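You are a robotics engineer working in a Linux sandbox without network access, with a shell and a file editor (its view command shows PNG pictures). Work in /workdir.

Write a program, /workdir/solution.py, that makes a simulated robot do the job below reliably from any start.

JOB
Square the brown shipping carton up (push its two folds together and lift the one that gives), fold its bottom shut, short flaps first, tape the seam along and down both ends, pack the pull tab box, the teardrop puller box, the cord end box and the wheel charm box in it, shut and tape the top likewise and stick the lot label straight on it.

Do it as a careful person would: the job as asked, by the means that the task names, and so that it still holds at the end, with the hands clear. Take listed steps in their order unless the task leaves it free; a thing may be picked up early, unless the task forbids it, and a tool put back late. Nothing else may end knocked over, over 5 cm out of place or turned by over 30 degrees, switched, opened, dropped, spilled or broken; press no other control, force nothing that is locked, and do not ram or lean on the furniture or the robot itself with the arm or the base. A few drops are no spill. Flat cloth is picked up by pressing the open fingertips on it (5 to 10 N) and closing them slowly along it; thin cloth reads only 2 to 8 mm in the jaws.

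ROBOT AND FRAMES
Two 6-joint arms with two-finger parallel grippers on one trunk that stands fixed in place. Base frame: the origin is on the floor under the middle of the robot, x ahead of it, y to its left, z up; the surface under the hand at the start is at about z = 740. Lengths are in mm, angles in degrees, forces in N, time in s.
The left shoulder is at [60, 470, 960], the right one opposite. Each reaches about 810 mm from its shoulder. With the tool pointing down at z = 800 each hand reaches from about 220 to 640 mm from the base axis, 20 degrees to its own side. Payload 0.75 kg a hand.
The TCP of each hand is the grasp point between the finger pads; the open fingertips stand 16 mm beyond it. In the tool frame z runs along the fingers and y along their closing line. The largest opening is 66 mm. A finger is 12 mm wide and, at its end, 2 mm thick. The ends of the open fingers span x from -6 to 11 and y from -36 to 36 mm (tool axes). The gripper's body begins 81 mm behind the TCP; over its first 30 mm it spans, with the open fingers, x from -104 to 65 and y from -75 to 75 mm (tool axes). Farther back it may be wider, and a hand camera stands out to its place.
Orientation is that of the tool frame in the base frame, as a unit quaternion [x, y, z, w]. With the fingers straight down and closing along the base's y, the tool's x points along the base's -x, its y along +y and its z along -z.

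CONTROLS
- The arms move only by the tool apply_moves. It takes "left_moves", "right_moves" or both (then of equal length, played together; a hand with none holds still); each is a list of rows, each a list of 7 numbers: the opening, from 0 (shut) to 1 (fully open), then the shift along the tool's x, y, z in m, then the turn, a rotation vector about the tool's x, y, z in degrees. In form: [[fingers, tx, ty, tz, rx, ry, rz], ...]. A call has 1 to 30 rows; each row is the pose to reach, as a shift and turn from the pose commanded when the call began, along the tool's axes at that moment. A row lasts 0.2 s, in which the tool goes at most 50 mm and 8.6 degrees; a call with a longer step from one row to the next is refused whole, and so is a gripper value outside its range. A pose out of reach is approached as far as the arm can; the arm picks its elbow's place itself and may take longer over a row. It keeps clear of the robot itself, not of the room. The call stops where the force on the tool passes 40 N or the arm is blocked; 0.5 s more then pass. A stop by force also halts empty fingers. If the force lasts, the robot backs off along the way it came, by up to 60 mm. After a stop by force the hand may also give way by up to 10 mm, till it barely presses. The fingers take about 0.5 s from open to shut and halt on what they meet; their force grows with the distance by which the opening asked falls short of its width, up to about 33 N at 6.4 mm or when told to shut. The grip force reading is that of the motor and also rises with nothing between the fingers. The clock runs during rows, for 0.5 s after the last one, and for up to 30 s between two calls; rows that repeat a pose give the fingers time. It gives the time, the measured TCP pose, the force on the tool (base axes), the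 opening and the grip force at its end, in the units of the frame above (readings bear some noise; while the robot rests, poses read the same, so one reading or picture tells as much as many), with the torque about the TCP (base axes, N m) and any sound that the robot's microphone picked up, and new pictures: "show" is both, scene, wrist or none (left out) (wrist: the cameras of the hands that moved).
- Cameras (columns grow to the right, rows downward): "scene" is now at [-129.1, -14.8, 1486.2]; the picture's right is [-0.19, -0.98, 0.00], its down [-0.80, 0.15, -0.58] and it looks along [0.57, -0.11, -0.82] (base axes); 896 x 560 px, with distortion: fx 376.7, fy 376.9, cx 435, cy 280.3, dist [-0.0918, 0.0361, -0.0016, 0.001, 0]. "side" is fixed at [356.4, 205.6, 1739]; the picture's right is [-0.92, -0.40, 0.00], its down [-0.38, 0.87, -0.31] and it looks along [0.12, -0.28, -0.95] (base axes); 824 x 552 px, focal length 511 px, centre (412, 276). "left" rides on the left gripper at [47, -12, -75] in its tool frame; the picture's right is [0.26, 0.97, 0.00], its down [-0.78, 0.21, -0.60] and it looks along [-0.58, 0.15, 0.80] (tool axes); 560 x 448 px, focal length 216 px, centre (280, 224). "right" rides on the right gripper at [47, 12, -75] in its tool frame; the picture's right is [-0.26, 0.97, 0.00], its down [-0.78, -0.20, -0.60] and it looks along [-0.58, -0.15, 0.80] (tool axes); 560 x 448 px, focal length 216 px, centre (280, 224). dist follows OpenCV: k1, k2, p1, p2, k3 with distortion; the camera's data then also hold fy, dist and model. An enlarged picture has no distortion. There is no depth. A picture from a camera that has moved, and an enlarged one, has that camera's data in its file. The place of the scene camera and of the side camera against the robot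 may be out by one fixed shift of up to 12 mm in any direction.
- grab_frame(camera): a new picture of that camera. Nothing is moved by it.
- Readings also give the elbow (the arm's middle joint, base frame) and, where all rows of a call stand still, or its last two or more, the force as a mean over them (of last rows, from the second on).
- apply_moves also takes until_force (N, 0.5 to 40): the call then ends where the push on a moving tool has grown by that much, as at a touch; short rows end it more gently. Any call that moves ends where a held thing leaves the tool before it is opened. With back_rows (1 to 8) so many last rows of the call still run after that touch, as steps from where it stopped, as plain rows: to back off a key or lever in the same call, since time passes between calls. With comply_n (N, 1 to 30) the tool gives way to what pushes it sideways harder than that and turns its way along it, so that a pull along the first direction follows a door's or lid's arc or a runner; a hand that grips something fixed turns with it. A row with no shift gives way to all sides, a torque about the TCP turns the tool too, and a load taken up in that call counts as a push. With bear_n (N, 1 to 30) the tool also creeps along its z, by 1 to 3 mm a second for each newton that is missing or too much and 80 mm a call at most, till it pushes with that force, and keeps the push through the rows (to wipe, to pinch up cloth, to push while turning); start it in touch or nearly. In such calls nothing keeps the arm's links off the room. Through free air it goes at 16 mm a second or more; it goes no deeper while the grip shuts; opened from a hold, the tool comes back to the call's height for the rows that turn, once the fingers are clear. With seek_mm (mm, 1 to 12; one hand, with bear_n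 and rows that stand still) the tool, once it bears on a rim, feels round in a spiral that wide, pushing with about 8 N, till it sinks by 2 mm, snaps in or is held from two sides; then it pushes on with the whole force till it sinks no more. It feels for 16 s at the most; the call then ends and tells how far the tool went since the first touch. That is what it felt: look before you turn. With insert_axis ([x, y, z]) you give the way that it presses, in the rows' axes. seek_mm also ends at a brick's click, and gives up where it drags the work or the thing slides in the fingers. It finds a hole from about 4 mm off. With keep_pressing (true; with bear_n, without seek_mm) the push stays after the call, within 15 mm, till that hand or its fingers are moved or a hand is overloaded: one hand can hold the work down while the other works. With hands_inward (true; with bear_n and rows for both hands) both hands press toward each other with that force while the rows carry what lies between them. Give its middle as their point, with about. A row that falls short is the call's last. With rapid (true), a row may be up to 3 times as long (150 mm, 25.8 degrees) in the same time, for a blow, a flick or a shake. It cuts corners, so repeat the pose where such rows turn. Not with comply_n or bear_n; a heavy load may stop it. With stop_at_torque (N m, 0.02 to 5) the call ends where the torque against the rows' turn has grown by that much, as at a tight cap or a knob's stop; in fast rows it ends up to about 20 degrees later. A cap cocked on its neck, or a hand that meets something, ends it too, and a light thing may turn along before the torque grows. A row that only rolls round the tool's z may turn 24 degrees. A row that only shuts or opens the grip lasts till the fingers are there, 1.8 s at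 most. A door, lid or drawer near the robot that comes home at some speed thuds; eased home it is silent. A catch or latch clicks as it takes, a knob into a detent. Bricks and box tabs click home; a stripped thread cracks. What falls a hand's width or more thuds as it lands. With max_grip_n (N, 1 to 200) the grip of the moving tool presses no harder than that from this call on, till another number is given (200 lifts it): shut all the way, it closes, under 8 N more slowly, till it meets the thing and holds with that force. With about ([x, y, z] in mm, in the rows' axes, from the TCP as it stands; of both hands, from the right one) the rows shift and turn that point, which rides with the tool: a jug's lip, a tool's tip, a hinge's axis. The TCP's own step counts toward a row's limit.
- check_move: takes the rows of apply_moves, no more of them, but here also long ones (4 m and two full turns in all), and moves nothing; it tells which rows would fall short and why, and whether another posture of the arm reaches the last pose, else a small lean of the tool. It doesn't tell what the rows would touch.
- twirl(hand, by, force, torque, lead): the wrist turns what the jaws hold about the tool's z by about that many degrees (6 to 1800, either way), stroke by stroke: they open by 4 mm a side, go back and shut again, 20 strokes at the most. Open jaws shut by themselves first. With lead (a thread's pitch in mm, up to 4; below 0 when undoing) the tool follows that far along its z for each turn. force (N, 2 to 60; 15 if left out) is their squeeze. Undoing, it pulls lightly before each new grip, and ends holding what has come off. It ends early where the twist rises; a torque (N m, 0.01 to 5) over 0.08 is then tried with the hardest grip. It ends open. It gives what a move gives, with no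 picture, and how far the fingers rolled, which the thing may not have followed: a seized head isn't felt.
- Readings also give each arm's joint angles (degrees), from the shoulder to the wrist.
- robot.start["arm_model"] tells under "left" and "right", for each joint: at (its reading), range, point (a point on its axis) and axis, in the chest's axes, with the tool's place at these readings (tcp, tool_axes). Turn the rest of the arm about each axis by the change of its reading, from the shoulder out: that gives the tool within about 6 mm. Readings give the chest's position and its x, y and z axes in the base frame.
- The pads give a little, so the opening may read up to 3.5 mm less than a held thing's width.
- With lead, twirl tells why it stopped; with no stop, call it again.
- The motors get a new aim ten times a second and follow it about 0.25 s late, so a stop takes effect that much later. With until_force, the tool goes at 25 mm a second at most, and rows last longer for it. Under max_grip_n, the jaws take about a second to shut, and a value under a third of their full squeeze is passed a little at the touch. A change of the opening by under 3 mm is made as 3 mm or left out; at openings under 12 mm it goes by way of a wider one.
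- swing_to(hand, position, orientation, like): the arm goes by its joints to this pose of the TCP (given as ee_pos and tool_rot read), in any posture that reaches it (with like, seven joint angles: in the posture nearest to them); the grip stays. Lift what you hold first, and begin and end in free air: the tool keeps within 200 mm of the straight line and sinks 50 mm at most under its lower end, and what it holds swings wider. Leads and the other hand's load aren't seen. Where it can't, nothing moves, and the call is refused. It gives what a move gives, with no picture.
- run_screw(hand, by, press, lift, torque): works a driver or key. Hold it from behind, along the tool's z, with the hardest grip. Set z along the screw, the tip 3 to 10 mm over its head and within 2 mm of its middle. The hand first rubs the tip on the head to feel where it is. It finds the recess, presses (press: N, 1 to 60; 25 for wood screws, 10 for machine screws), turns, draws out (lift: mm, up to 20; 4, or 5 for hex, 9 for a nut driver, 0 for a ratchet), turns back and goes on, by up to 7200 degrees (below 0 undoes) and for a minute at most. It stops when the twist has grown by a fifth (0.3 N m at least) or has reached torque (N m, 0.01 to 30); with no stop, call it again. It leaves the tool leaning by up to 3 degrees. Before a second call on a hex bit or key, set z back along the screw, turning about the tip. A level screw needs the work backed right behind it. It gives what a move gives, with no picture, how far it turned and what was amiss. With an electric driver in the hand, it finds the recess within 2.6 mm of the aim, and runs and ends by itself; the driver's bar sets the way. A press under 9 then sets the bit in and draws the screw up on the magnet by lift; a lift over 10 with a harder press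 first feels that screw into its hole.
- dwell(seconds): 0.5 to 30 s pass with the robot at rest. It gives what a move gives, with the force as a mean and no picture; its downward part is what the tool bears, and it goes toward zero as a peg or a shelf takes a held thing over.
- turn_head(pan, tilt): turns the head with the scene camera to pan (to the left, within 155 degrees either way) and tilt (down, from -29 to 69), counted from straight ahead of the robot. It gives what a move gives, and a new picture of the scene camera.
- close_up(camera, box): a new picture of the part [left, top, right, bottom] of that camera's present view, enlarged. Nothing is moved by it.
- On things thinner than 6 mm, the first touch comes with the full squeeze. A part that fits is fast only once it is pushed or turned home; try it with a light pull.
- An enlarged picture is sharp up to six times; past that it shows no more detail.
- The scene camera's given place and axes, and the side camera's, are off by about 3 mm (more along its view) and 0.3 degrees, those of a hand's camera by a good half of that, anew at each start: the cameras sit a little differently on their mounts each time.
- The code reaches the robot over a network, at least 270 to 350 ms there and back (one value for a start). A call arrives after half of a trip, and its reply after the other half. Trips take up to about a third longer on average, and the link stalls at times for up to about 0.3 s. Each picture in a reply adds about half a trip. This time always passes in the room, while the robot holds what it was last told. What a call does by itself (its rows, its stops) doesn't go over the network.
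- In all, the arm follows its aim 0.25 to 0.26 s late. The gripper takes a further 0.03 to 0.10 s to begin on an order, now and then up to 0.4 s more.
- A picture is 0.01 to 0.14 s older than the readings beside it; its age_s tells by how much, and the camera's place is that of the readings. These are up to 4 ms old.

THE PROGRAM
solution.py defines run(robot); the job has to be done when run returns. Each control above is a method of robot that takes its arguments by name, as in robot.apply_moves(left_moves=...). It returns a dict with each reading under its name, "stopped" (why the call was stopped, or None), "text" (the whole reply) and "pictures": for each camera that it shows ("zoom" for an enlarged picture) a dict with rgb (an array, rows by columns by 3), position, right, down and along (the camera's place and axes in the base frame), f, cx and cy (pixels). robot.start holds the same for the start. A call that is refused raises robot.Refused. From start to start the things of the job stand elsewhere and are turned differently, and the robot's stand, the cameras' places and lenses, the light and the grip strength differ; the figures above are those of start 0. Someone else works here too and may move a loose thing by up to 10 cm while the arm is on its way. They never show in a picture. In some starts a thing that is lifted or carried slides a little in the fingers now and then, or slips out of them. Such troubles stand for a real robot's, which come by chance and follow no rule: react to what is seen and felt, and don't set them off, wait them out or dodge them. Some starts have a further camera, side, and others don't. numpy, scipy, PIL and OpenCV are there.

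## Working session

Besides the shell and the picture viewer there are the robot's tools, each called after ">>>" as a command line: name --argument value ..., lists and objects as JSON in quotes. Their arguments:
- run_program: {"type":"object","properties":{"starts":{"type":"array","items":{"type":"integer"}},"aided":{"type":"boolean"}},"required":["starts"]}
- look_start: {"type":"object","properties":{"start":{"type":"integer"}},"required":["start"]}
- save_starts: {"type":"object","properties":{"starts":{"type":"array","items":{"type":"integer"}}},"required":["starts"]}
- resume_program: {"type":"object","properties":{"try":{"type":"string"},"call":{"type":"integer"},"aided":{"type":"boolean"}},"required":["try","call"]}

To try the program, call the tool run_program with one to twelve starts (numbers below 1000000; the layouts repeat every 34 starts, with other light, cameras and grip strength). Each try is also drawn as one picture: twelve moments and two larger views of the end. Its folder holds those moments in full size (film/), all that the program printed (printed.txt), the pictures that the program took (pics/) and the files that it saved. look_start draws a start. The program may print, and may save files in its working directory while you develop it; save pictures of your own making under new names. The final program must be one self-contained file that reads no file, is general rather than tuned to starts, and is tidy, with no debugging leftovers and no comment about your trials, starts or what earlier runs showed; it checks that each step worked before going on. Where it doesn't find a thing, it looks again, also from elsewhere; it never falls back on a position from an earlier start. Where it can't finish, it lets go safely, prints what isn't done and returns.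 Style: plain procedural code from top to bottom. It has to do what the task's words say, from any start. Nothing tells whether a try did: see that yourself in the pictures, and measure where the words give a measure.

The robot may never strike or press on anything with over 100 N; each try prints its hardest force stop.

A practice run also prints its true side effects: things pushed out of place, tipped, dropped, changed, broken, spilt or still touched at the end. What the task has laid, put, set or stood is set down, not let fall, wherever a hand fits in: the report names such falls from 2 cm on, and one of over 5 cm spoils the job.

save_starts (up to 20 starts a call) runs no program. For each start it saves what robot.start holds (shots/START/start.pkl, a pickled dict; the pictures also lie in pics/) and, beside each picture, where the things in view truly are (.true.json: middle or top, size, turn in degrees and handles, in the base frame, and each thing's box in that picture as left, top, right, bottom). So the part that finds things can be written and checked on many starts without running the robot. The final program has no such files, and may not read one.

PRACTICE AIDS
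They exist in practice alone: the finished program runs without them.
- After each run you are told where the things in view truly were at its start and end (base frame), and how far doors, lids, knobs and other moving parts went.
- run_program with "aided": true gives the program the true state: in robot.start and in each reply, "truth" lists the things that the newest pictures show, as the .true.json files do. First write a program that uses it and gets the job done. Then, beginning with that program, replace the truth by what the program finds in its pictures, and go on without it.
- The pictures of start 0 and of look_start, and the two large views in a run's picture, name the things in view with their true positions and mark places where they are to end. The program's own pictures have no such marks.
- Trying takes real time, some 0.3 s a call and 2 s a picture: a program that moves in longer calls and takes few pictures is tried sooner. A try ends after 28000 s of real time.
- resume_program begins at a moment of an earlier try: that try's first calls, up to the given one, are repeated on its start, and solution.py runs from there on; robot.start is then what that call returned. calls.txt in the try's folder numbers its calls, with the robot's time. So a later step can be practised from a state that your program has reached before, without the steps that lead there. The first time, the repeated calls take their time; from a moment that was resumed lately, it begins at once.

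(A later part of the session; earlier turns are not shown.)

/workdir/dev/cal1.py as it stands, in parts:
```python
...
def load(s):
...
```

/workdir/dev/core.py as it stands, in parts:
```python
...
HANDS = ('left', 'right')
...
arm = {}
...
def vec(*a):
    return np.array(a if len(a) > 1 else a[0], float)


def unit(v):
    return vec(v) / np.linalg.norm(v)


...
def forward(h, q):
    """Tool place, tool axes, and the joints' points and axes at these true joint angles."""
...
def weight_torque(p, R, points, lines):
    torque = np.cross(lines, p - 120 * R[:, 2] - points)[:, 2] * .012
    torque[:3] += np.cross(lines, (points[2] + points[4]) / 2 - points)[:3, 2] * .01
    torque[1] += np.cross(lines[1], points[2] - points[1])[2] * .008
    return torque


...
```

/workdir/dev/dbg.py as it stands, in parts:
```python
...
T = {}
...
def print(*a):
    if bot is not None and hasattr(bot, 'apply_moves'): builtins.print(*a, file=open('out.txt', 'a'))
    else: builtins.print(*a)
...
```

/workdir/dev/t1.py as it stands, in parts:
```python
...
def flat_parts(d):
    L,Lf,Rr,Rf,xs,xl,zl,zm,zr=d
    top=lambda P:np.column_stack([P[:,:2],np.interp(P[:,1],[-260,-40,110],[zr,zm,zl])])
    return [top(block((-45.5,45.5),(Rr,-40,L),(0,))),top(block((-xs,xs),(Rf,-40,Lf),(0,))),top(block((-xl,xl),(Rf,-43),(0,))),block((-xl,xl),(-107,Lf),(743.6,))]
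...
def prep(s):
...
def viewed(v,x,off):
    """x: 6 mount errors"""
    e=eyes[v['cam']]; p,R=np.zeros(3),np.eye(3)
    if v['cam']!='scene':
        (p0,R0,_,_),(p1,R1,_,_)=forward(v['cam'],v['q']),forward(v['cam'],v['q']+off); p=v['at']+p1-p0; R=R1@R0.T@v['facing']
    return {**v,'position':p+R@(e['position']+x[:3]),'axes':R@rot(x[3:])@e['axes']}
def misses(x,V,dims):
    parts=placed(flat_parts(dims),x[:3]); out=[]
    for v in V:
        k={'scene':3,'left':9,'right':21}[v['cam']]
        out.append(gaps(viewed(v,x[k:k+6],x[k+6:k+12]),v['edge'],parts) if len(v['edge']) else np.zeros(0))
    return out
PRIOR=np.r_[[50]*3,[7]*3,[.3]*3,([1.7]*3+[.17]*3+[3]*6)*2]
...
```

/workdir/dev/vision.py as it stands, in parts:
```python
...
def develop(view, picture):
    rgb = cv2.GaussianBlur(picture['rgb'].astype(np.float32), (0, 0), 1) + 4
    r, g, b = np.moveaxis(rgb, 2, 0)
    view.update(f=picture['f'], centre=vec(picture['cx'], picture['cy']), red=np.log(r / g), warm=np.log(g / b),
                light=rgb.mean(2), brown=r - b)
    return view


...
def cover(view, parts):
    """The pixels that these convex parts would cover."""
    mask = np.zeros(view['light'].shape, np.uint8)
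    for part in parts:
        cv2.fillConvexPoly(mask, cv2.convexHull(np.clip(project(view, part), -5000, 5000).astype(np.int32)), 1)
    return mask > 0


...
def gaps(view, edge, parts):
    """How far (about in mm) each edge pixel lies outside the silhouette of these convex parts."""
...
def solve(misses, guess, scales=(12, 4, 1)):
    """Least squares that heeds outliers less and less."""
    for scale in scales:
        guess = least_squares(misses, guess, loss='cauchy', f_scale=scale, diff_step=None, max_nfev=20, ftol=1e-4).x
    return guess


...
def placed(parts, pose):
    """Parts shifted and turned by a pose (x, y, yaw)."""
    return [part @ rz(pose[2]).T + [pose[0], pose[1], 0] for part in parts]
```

```bash
cd /workdir && cat > dev/t5.py <<'E'
exec(open('/workdir/dev/t1.py').read().split("if __name__")[0])
np.set_printoptions(precision=2)
DD=vec(110.5,106,-260.7,-257.3,117.2,120.7,744.2,752,751.2)
def mis(x,V):
    parts=placed(flat_parts(DD),x[:3]); out=[]
    for v in V:
        k={'scene':3,'left':9,'right':21}[v['cam']]; j={'scene':33,'left':37,'right':41}[v['cam']]
        n=(v['edge']-v['centre'])/v['f']; e=v['centre']+v['f']*(n*(1+x[j]/100+x[j+1]/100*(n**2).sum(1,keepdims=True))+x[j+2:j+4]/100)
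        out.append(gaps(viewed(v,x[k:k+6],x[k+6:k+12]),e,parts))
    return out
for s in map(int,sys.argv[1:]):
    D,V,pose=prep(s); print(s,{h:(m['f'],m['cx'],m['cy'],m.get('dist')) for h,m in D[1]['mounts'].items()})
    x0=np.r_[pose,np.zeros(42)]; P=np.r_[PRIOR,[.01]*4,[2,2,.5,.5]*2]
    x=solve(lambda x:np.r_[np.concatenate(mis(x,V)),np.tile((x-x0)/P*.25,120)],x0,(12,4,1,1))
    print('  pose err',x[:3]-pose,'scene',x[3:9],'med',np.median(np.abs(np.concatenate(mis(x,V)))).round(2),'lens',x[37:]); print('   L',x[9:12].round(1),x[15:21],'R',x[21:24].round(1),x[27:33])
E
(python3 dev/t5.py 29 20 27 9 > v/o1.txt & python3 dev/t5.py 21 6 4 15 > v/o2.txt; wait); cat v/o1.txt v/o2.txt
```

```text
29 {'left': (216.1, 280.0, 224.0, None), 'right': (216.1, 280.0, 224.0, None)}
  pose err [ 1.06 -2.37 -0.04] scene [10.16 -6.26  1.59  0.03 -0.14 -0.22] med 0.45 lens [-0.48 -0.45  0.08 -0.19  1.21 -0.09 -0.06  0.4 ]
   L [-1.1 -0.7 -1. ] [ 0.45  0.11 -0.26 -0.89 -0.24  0.04] R [-1.  -2.  -0.7] [-1.63  0.14  0.04  4.23 -0.72  0.83]
20 {'left': (216.1, 280.0, 224.0, None), 'right': (216.1, 280.0, 224.0, None)}
  pose err [8.49 2.54 0.83] scene [ 8.95  3.4  -4.21 -0.19  0.13  0.54] med 0.71 lens [-0.47 -0.19 -0.13  0.2  -0.37 -0.1   0.23 -0.46]
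   L [-0.5  2.3 -0.8] [-1.23 -0.04 -0.04  2.19 -0.5   3.04] R [-1.5  0.3 -0.9] [ 0.82  0.35 -0.32 -1.53 -2.78  0.81]
27 {'left': (216.1, 280.0, 224.0, None), 'right': (216.1, 280.0, 224.0, None)}
  pose err [ 7.9  -1.95  0.13] scene [-3.48 -4.19 -2.98 -0.08 -0.38 -0.03] med 0.57 lens [-0.16 -0.24  0.05 -0.24  0.12 -0.2   0.16 -0.18]
   L [-0.2  2.7 -0.3] [ 1.23  0.3  -0.36 -1.87 -3.71  0.13] R [ 0.  -0.1 -0.2] [ 0.95 -0.11  0.03 -3.59 -1.82  0.57]
9 {'left': (216.1, 280.0, 224.0, None), 'right': (216.1, 280.0, 224.0, None)}
  pose err [-1.34 -0.18 -0.07] scene [ 0.71  3.52 -0.8   0.24 -0.11 -0.18] med 0.61 lens [ 0.73  0.3  -0.22  0.    0.21 -0.04 -0.08 -0.09]
   L [ 1.8  0.5 -3.4] [ 0.77  0.24 -0.05 -0.52 -1.73 -3.37] R [1.5 1.7 2.2] [-1.43  0.19 -0.11  3.39  0.66  1.05]
21 {'left': (216.1, 280.0, 224.0, None), 'right': (216.1, 280.0, 224.0, None)}
  pose err [7.12 0.71 0.38] scene [11.63 -4.24 -3.7  -0.    0.39  0.69] med 0.63 lens [-0.02  0.04 -0.17 -0.07 -0.85 -0.61  0.17 -0.22]
   L [ 1.5  0.6 -0.1] [-0.17  0.45 -0.79 -0.21 -0.43 -0.47] R [-0.9  0.1  0. ] [-1.04 -0.26 -0.09  2.45 -1.22  1.37]
6 {'left': (216.1, 280.0, 224.0, None), 'right': (216.1, 280.0, 224.0, None)}
  pose err [-0.6  -1.17 -0.07] scene [ 5.78 -3.57  2.3  -0.05  0.2  -0.12] med 0.64 lens [ 1.18  3.15 -0.24  0.32 -0.15 -0.66 -0.1  -0.12]
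   L [ 3.2  1.8 -1.3] [-0.47  0.09 -0.36  1.63  0.75 -0.9 ] R [-0.6 -1.1  0.3] [-1.32 -0.41  0.75  2.33 -0.49 -3.65]
4 {'left': (216.1, 280.0, 224.0, None), 'right': (216.1, 280.0, 224.0, None)}
  pose err [0.76 0.34 0.37] scene [ 6.6   5.1  -0.37 -0.18  0.38  0.23] med 0.46 lens [-0.15  0.58 -0.24  0.   -0.48 -0.13 -0.26 -0.01]
   L [ 0.  -1.1 -1.2] [ 0.36  0.49 -0.29  0.1  -1.19 -3.61] R [ 1.4 -1.5  1.1] [ 0.15  0.    0.21 -0.71 -0.71 -0.05]
15 {'left': (216.1, 280.0, 224.0, None), 'right': (216.1, 280.0, 224.0, None)}
  pose err [-1.52  0.19 -0.02] scene [10.6   1.54 -0.47  0.07  0.22 -0.17] med 0.46 lens [-0.12  0.19 -0.15 -0.04 -0.26 -0.48 -0.17 -0.14]
   L [ 0.5  0.2 -0.5] [ 1.13  0.03  0.27 -3.   -0.43 -1.95] R [-0.9 -0.4 -0.1] [ 0.47  0.06  0.02 -1.34  0.44 -0.44]
```

```bash
cd /workdir && cat > dev/t5.py <<'E'
exec(open('/workdir/dev/t1.py').read().split("if __name__")[0])
np.set_printoptions(precision=2)
DD=vec(110.5,106,-260.7,-257.3,117.2,120.7,744.2,752,751.2)
def gn(f,x,x0,P,scales,w=1):
    for sc in scales:
        r=f(x); J=np.column_stack([(f(x+d)-r)/1e-3 for d in np.eye(len(x))*1e-3]); W=w/(1+(r/sc)**2)/sc**2
        x=x-np.linalg.solve(J.T@(J*W[:,None])+np.diag(1/P**2),J.T@(W*r)+(x-x0)/P**2)
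    r=f(x); return x,np.sum(np.log(1+(r/sc)**2))*w,np.sum(((x-x0)/P)**2)
for s in map(int,sys.argv[1:]):
    D,V,pose=prep(s); x0=np.r_[pose,np.zeros(30)]; f=lambda x:np.concatenate(misses(x,V,DD))
    for P in (PRIOR,np.r_[.3,.3,.3,PRIOR[3:]]):
        x,c,pc=gn(f,x0,x0,P,[12,12,8,6,4,3,2,2,1.5]+[1]*12,.12)
        print(s,'cost %.0f %.0f'%(c,pc),'pose err',x[:3]-pose,'scene',x[3:9],'L',x[15:21],'R',x[27:33])
        print('      ',vec([np.median(np.abs(a)) for a in misses(x,V,DD)]).round(1).tolist())
E
(python3 dev/t5.py 20 27  > v/o1.txt & python3 dev/t5.py 21 6 > v/o2.txt; wait); cat v/o1.txt v/o2.txt
```

```text
20 cost 565 15 pose err [8.07 2.93 0.8 ] scene [ 8.55  4.04 -4.33 -0.18  0.12  0.5 ] L [-1.22 -0.02 -0.04  2.19 -0.49  3.02] R [ 0.88  0.33 -0.25 -1.52 -2.81  0.83]
       [0.4, 0.8, 0.7, 1.1, 0.5, 1.1, 0.6, 1.6, 0.7, 1.3, 0.6, 1.5, 0.5, 1.0, 0.7]
20 cost 643 18 pose err [0.53 0.01 0.46] scene [ 2.87  3.88 -3.3  -0.17  0.18  0.21] L [-0.67 -0.02  0.01  2.18 -0.5   3.15] R [ 0.69 -0.22  0.86 -1.24 -2.96  0.76]
       [0.4, 0.9, 1.6, 1.1, 0.6, 1.2, 2.4, 1.5, 1.1, 1.3, 0.7, 1.5, 0.5, 1.0, 0.9]
27 cost 338 10 pose err [ 7.62 -1.53  0.16] scene [ 4.44 -2.91 -0.23 -0.15  0.06 -0.06] L [ 1.24  0.34 -0.38 -1.89 -3.7   0.18] R [ 1.03 -0.1   0.02 -3.61 -1.83  0.6 ]
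       [0.8, 0.8, 0.3, 0.5, 0.4, 0.6, 0.4, 0.9, 0.4, 0.8, 0.4, 0.6, 0.6, 1.1, 0.5]
27 cost 392 25 pose err [ 0.72 -0.05  0.15] scene [ 0.02 -1.43  0.91 -0.13  0.2  -0.1 ] L [ 1.69  0.4  -0.26 -2.03 -3.64  0.67] R [ 1.74 -0.13  0.56 -3.69 -1.99  1.36]
       [0.7, 0.7, 0.7, 0.7, 0.7, 0.6, 0.9, 1.6, 0.5, 1.3, 0.5, 0.6, 0.7, 1.1, 0.7]
21 cost 278 15 pose err [6.7  0.65 0.32] scene [11.1  -3.33 -4.12 -0.01  0.36  0.6 ] L [-0.14  0.47 -0.8  -0.21 -0.43 -0.53] R [-0.99 -0.09 -0.1   2.45 -1.26  1.47]
       [0.4, 0.7, 0.7, 0.8, 0.7, 0.7, 0.8, 0.7, 0.5, 0.8, 0.7, 0.8, 0.7, 0.9, 0.8]
21 cost 336 18 pose err [0.62 0.12 0.11] scene [ 6.   -2.68 -3.73  0.02  0.39  0.44] L [ 0.27  0.42 -0.7  -0.29 -0.39 -0.34] R [-0.8   0.15  0.65  2.62 -1.68  1.7 ]
       [0.4, 0.6, 0.5, 0.7, 2.7, 0.8, 1.3, 0.7, 1.5, 1.0, 0.7, 0.9, 0.7, 1.0, 0.9]
6 cost 391 30 pose err [ 0.59 -3.47 -0.14] scene [ 6.86 -5.22  1.93 -0.06  0.17 -0.18] L [-0.51 -0.14 -0.28  1.6   0.71 -1.1 ] R [-1.7  -0.25  0.63  2.31 -0.45 -3.85]
       [0.5, 0.7, 0.5, 0.8, 0.9, 1.1, 0.4, 1.4, 0.5, 1.1, 0.7, 0.7, 0.7, 0.6, 0.6]
6 cost 389 45 pose err [-0.11 -0.35 -0.11] scene [ 6.07 -2.71  2.21 -0.03  0.18 -0.14] L [-0.55 -0.11 -0.2   1.56  0.77 -1.14] R [-1.19 -0.34  0.59  2.31 -0.44 -3.42]
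       [0.5, 0.9, 0.4, 0.9, 0.8, 1.0, 0.5, 1.0, 0.5, 0.9, 0.6, 0.7, 0.7, 0.7, 0.6]
```

```bash
cd /workdir && python3 - <<'E'
s=open('/workdir/dev/t5.py').read().split('for s in map')[0]
s+='''
def mis(x,V):
    parts=[p+[0,0,x[33]] for p in placed(flat_parts(DD),x[:3])]; out=[]
    for v in V:
        k={'scene':3,'left':9,'right':21}[v['cam']]
        out.append(gaps(viewed(v,x[k:k+6],x[k+6:k+12]),v['edge'],parts))
    return out
for s in map(int,sys.argv[1:]):
    D,V,pose=prep(s); x0=np.r_[pose,np.zeros(31)]; f=lambda x:np.concatenate(mis(x,V))
    raw=solve(lambda p:gaps(V[0],V[0]['edge'],placed(flat_parts(DD),p)),pose)-pose
    x,c,pc=gn(f,x0,x0,np.r_[PRIOR,8],[12,12,8,6,4,3,2,2,1.5]+[1]*12,.12)
    print(s,'raw',raw,'cost %.0f %.0f'%(c,pc),'pose err',x[:3]-pose,'dz %.1f'%x[33],'scene',x[3:9],'\\n     L',x[15:21],'R',x[27:33])
'''
open('/workdir/dev/t6.py','w').write(s)
E
(python3 dev/t6.py 20 27 29 4 > v/o1.txt & python3 dev/t6.py 21 6 9 15 > v/o2.txt; wait); cat v/o1.txt v/o2.txt
```

```text
20 raw [ 2.05 -5.49  0.09] cost 563 14 pose err [7.52 3.54 0.81] dz 1.9 scene [ 7.86  4.62 -2.92 -0.19  0.1   0.5 ] 
     L [-1.21 -0.19  0.03  2.16 -0.46  3.12] R [ 0.92  0.24 -0.34 -1.49 -2.66  0.82]
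27 raw [4.5  3.96 0.15] cost 338 10 pose err [ 7.62 -1.52  0.16] dz -0.0 scene [ 4.51 -2.91 -0.24 -0.15  0.07 -0.06] 
     L [ 1.24  0.35 -0.38 -1.89 -3.7   0.19] R [ 1.03 -0.09  0.02 -3.61 -1.83  0.59]
29 raw [-13.2   6.3   0.2] cost 198 10 pose err [ 1.81 -0.1   0.02] dz -2.1 scene [10.85 -4.75 -0.37  0.04 -0.13 -0.16] 
     L [ 0.31  0.47 -0.38 -0.89 -0.25 -0.02] R [-1.52  0.15  0.01  4.18 -0.77  0.91]
4 raw [ 0.67 -5.36  0.04] cost 203 11 pose err [ 0.62 -0.13  0.34] dz 0.0 scene [ 6.26  4.68 -0.53 -0.17  0.36  0.21] 
     L [ 0.38  0.48 -0.3   0.11 -1.19 -3.68] R [ 0.13  0.09  0.2  -0.72 -0.72  0.01]
21 raw [ 4.32 -6.76 -0.49] cost 272 12 pose err [5.98 1.07 0.26] dz 3.2 scene [10.28 -2.72 -1.32 -0.01  0.33  0.57] 
     L [-0.11  0.16 -0.7  -0.23 -0.35 -0.44] R [-0.96 -0.47 -0.01  2.52 -1.09  1.62]
6 raw [-3.75  4.33  0.01] cost 387 30 pose err [ 0.22 -3.09 -0.12] dz 2.2 scene [ 6.37 -4.77  3.81 -0.07  0.16 -0.17] 
     L [-0.51 -0.37 -0.2   1.57  0.76 -0.96] R [-1.65 -0.45  0.58  2.32 -0.24 -3.84]
9 raw [-3.4  -5.27  0.26] cost 581 18 pose err [-0.87 -0.89 -0.14] dz 1.4 scene [ 1.09  3.3   0.34  0.23 -0.13 -0.22] 
     L [ 0.76  0.01  0.01 -0.5  -1.71 -3.47] R [-1.5   0.14 -0.19  3.39  0.77  1.07]
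15 raw [-6.79 -1.23  0.23] cost 217 9 pose err [-1.84  0.05 -0.04] dz 0.9 scene [10.09  1.45  0.18  0.08  0.2  -0.18] 
     L [ 1.16 -0.05  0.29 -3.01 -0.41 -1.96] R [ 0.47  0.03  0.01 -1.33  0.47 -0.39]
```

```bash
cd /workdir && python3 - <<'E'
s=open('/workdir/dev/t5.py').read().split('for s in map')[0]
s+='''
for s in map(int,sys.argv[1:]):
    D,V,pose=prep(s); line=str(s)
    for h in HANDS:
        W=[v for v in V if v['cam']==h]
        def f(x):
            parts=[p+x[:3] for p in placed(flat_parts(DD),pose)]
            return np.concatenate([gaps(viewed(v,x[3:9],x[9:15]),v['edge'],parts) for v in W])
        P=np.r_[15,15,15,PRIOR[9:21]]; x0=np.zeros(15)
        x,c,pc=gn(f,x0,x0,P,[12,12,8,6,4,3,2,2,1.5]+[1]*12,.12)
        r=f(x); J=np.column_stack([(f(x+d)-r)/1e-3 for d in np.eye(15)*1e-3]); sd=np.sqrt(np.diag(np.linalg.inv(J.T@(J*(.12/(1+r**2))[:,None])+np.diag(1/P**2))))
        line+=f' | {h[0]} shift {x[:3].round(1)} sd {sd[:3].round(1)} off {x[9:].round(1)} c {c:.0f}'
    print(line)
'''
open('/workdir/dev/t6.py','w').write(s)
E
(python3 dev/t6.py 20 27 29 4 > v/o1.txt & python3 dev/t6.py 21 6 9 15 > v/o2.txt; wait); cat v/o1.txt v/o2.txt; python3 - <<'E'
import pickle
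for s in (20,27,21,29,4,6,9,15):
    st=pickle.load(open(f'/workdir/shots/{s}/start.pkl','rb')); print(s,st['chest position'],st['chest axes'][0],st['arm_model']['right']['point'][0],st['arm_model']['left']['point'][0], list(st['pictures']))
E
```

```text
20 | l shift [-3.7 -3.3  0.8] sd [1.3 1.4 1. ] off [-0.3 -0.1 -0.   2.2 -0.5  3.1] c 372 | r shift [10.1 -1.1  2.7] sd [0.8 1.6 1. ] off [ 0.2  0.2 -0.4 -1.5 -2.6  0.9] c 120
27 | l shift [ 6.2 -2.3  1.5] sd [1.2 0.8 1.1] off [ 1.4  0.2 -0.4 -1.9 -3.7  0.2] c 113 | r shift [ 8.9 -3.  -0.8] sd [1.2 1.5 1. ] off [ 0.8 -0.   0.  -3.6 -1.9  0.5] c 93
29 | l shift [ 1.7 -0.8 -2.7] sd [1.2 1.  1. ] off [ 0.4  0.5 -0.4 -0.9 -0.3 -0. ] c 110 | r shift [ 1.6  0.5 -1.7] sd [1.1 1.4 1.1] off [-1.5  0.1  0.   4.2 -0.8  1. ] c 49
4 | l shift [-3.  -2.2  1.1] sd [1.2 0.8 1. ] off [ 0.7  0.4 -0.3  0.1 -1.2 -3.6] c 105 | r shift [ 2.9 -2.6 -1.1] sd [1.1 1.4 1.1] off [-0.3  0.2  0.2 -0.7 -0.8 -0. ] c 50
21 | l shift [-0.2 -4.7 -0.5] sd [1.2 1.1 1.4] off [ 0.4  0.5 -0.8 -0.2 -0.5 -0.4] c 96 | r shift [3.5 7.1 4. ] sd [1.2 2.1 0.8] off [-0.  -0.5 -0.1  2.5 -1.   2.8] c 116
6 | l shift [-0.4 -4.7  4.2] sd [1.5 1.1 1.1] off [-0.5 -0.6 -0.2  1.6  0.8 -0.7] c 137 | r shift [-2.2  2.2 -0.1] sd [0.8 1.4 0.9] off [-0.7 -0.3  0.7  2.3 -0.5 -3.1] c 130
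9 | l shift [1.2 0.3 1.2] sd [1.4 1.1 0.9] off [ 0.6  0.   0.  -0.5 -1.7 -3.5] c 338 | r shift [-2.2  0.4  1.5] sd [1.  1.3 1. ] off [-1.3  0.1 -0.2  3.4  0.8  1.1] c 141
15 | l shift [-1.5 -0.9 -1.9] sd [1.1 1.1 1.1] off [ 1.2  0.2  0.2 -3.  -0.5 -2. ] c 95 | r shift [-2.7  0.6  2.9] sd [1.1 1.4 1.3] off [ 0.5 -0.2  0.  -1.3  0.6 -0.4] c 77
20 [-0.0, -0.0, 960.0] [1.0, 0.0, 0.0] [60.0, -470.0, -48.0] [60.0, 470.0, -48.0] ['scene', 'right', 'left', 'side']
27 [-0.1, -0.0, 959.8] [1.0, 0.0, 0.0] [60.0, -470.0, -48.1] [60.0, 470.0, -48.0] ['scene', 'right', 'left', 'side']
21 [0.0, -0.1, 960.1] [1.0, 0.0, 0.0] [60.0, -470.0, -48.0] [60.0, 470.0, -48.1] ['scene', 'right', 'left', 'side']
29 [0.0, 0.1, 959.8] [1.0, 0.0, 0.0] [60.0, -470.0, -48.1] [60.0, 470.0, -48.0] ['scene', 'right', 'left', 'side']
4 [0.0, 0.1, 960.0] [1.0, 0.0, 0.0] [60.0, -470.0, -48.0] [60.0, 470.0, -48.0] ['scene', 'right', 'left', 'side']
6 [-0.2, 0.0, 960.0] [1.0, 0.0, 0.0] [60.0, -470.0, -48.0] [60.0, 470.0, -48.1] ['scene', 'right', 'left', 'side']
9 [0.0, -0.0, 960.0] [1.0, 0.0004, 0.0] [60.0, -470.0, -48.0] [60.0, 470.0, -48.1] ['scene', 'right', 'left', 'side']
15 [0.0, 0.1, 959.9] [1.0, 0.0, 0.0] [60.0, -470.0, -48.0] [60.0, 470.0, -48.1] ['scene', 'right', 'left', 'side']
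```

```bash
cd /workdir && cat > dev/t7.py <<'E'
exec(open('/workdir/dev/t5.py').read().split('for s in map')[0])
for s in map(int,sys.argv[2:]):
    D2,V2,pose=prep(s); D=pickle.load(open(f'/workdir/runs/035_start{s}/cal.pkl','rb')); h=sys.argv[1]
    W=[v for v in V2 if v['cam']==h]; parts=placed(flat_parts(DD),pose)
    for d in D[1:]:
        if d['h']!=h: continue
        v=dict(eyes[h]); v.update(cam=h,position=d['at']+d['facing']@v['position'],axes=d['facing']@v['axes'],q=d['q'],at=d['at'],facing=d['facing'])
        develop(v,d['pic']); m=hue(v,'card')&(v['warm']<.62)
        if (m&cover(v,parts)).sum()<1500: continue
        m&=v["brown"]>TH*np.median(v['brown'][m&cover(v,parts)]); v['edge']=rim(v,m,parts); W.append(v)
    for v in W: v['w']=weight_torque(*forward(h,v['q']))
    a=arm[h]; pts0=a['points'].copy(); tcp0=a['tcp'].copy()
    def f(x):
        pp=[p+x[:3] for p in parts]; out=[]
        for v in W:
            w=viewed(v,x[3:9],x[9:15]+x[15:21]*v['w']+x[24:30]*(v['q']-vec(20,10,100,0,60,0))/60); _,_,P,L=forward(h,v['q'])
            w['position']=w['position']+x[21]*unit(P[2]-P[1])+x[22]*unit(P[4]-P[2])
            out.append(gaps(w,v['edge'],pp))
        return np.concatenate(out)
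    for name,sh,fl,ln,ga in (('none',0,0,0,0),('shift',1,0,0,0),('flex',0,1,0,0),('links',0,0,1,0),('gain',0,0,0,1),('all',1,1,1,1)):
        P=np.r_[[8*sh]*3,PRIOR[9:21],fl*vec(0,.1,.15,.7,.5,0),[4*ln]*3,[1*ga]*6]+1e-3; x0=np.zeros(30)
        x,c,pc=gn(f,x0,x0,P,[12,8,4,2,1.5]+[1]*4,.12)
        print(s,h,len(W),name,f'c {c:.0f}+{pc:.0f} shift {x[:3].round(1)} off {x[9:15].round(1)} flex {x[16:20]} links {x[21:23]} gain {x[24:].round(1)}')
E
(python3 dev/t7.py left 27 > v/o1.txt & python3 dev/t7.py right 27 4 > v/o2.txt; wait); cat v/o1.txt v/o2.txt
```

```text
27 left 33 none c 1051+6 shift [ 0. -0.  0.] off [ 1.6 -0.2  0.3 -1.9 -3.6  0.3] flex [-0.  0. -0.  0.] links [-0. -0.] gain [ 0.  0. -0. -0.  0. -0.]
27 left 33 shift c 874+12 shift [11.2 -0.6  1.8] off [ 0.9  0.  -0.2 -1.8 -3.7 -0.2] flex [ 0.  0. -0.  0.] links [ 0. -0.] gain [-0. -0.  0. -0.  0. -0.]
27 left 33 flex c 991+7 shift [ 0. -0.  0.] off [ 1.5 -0.6  0.9 -1.6 -3.5  0.1] flex [-0.02  0.1  -0.75 -0.04] links [-0. -0.] gain [ 0.  0. -0.  0.  0.  0.]
27 left 33 links c 1022+8 shift [ 0. -0.  0.] off [ 1.6  0.1  0.2 -1.9 -3.8  0.2] flex [ 0.  0. -0.  0.] links [ 0.47 -3.  ] gain [ 0. -0.  0. -0.  0. -0.]
27 left 33 gain c 957+8 shift [0. 0. 0.] off [ 1.2 -0.4  0.4 -1.8 -3.3  0.1] flex [ 0.  0. -0. -0.] links [-0. -0.] gain [ 0.7  0.6  0.4 -0.2  0.4 -0. ]
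27 left 33 all c 832+11 shift [10.4 -0.9  2. ] off [ 1.   0.4  0.1 -1.8 -3.4 -0.2] flex [ 0.02  0.09 -0.52 -0.08] links [1.73 1.11] gain [-0.1 -0.  -0.   0.2  0.3 -0. ]
27 right 33 none c 847+5 shift [0. 0. 0.] off [ 1.6 -0.8  1.1 -3.4 -2.2  1. ] flex [-0. -0. -0.  0.] links [-0. -0.] gain [ 0.  0. -0. -0.  0.  0.]
27 right 33 shift c 636+5 shift [ 8.7 -3.4 -0.3] off [ 0.8  0.2 -0.  -3.6 -1.9  0.4] flex [ 0.  0. -0.  0.] links [0. 0.] gain [ 0. -0.  0. -0.  0.  0.]
27 right 33 flex c 775+6 shift [ 0. -0. -0.] off [ 1.5 -1.5  1.8 -3.3 -2.1  0.9] flex [-0.05  0.12 -0.68 -0.29] links [ 0. -0.] gain [ 0.  0. -0. -0.  0.  0.]
27 right 33 links c 817+6 shift [ 0. -0.  0.] off [ 1.6 -0.4  0.7 -3.5 -2.2  1.1] flex [ 0.  0. -0. -0.] links [-1.53 -2.07] gain [ 0.  0. -0. -0.  0.  0.]
27 right 33 gain c 752+5 shift [ 0. -0.  0.] off [ 1.4 -1.2  1.1 -3.4 -1.8  0.9] flex [-0. -0. -0. -0.] links [ 0. -0.] gain [ 0.6  0.8  0.3 -0.4  0.1 -0. ]
27 right 33 all c 617+6 shift [ 7.9 -3.7  2.2] off [ 0.7 -0.3  1.1 -3.5 -1.8  0.4] flex [0.02 0.14 0.32 0.08] links [2.56 0.54] gain [ 0.2 -0.1 -0.4 -0.4 -0.2  0. ]
4 right 33 none c 338+2 shift [ 0. -0. -0.] off [ 0.2 -0.1  0.4 -0.7 -0.8  0.3] flex [-0.  0.  0. -0.] links [ 0. -0.] gain [ 0.  0. -0.  0.  0. -0.]
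4 right 33 shift c 315+2 shift [ 2.1 -2.2 -0.7] off [-0.1  0.2  0.2 -0.7 -0.8  0. ] flex [-0.  0. -0. -0.] links [-0. -0.] gain [ 0.  0. -0. -0.  0. -0.]
4 right 33 flex c 337+2 shift [ 0. -0. -0.] off [ 0.2 -0.1  0.6 -0.7 -0.8  0.3] flex [-0.01  0.03 -0.03 -0.08] links [ 0. -0.] gain [ 0.  0. -0.  0.  0. -0.]
4 right 33 links c 337+2 shift [ 0. -0.  0.] off [ 0.2 -0.   0.4 -0.7 -0.8  0.3] flex [-0.  0. -0. -0.] links [ 0.28 -0.44] gain [ 0.  0. -0.  0.  0. -0.]
4 right 33 gain c 337+2 shift [ 0. -0.  0.] off [ 0.2 -0.   0.4 -0.7 -0.8  0.3] flex [ 0.  0. -0. -0.] links [ 0. -0.] gain [-0.   0.1  0.   0.   0.  -0. ]
4 right 33 all c 297+4 shift [-0.6 -4.3  1.5] off [-0.2  0.5  0.2 -0.8 -0.6  0. ] flex [ 0.04  0.05  0.09 -0.14] links [-1.67 -3.68] gain [ 0.3  0.5  0.2 -0.1  0.2 -0. ]
```

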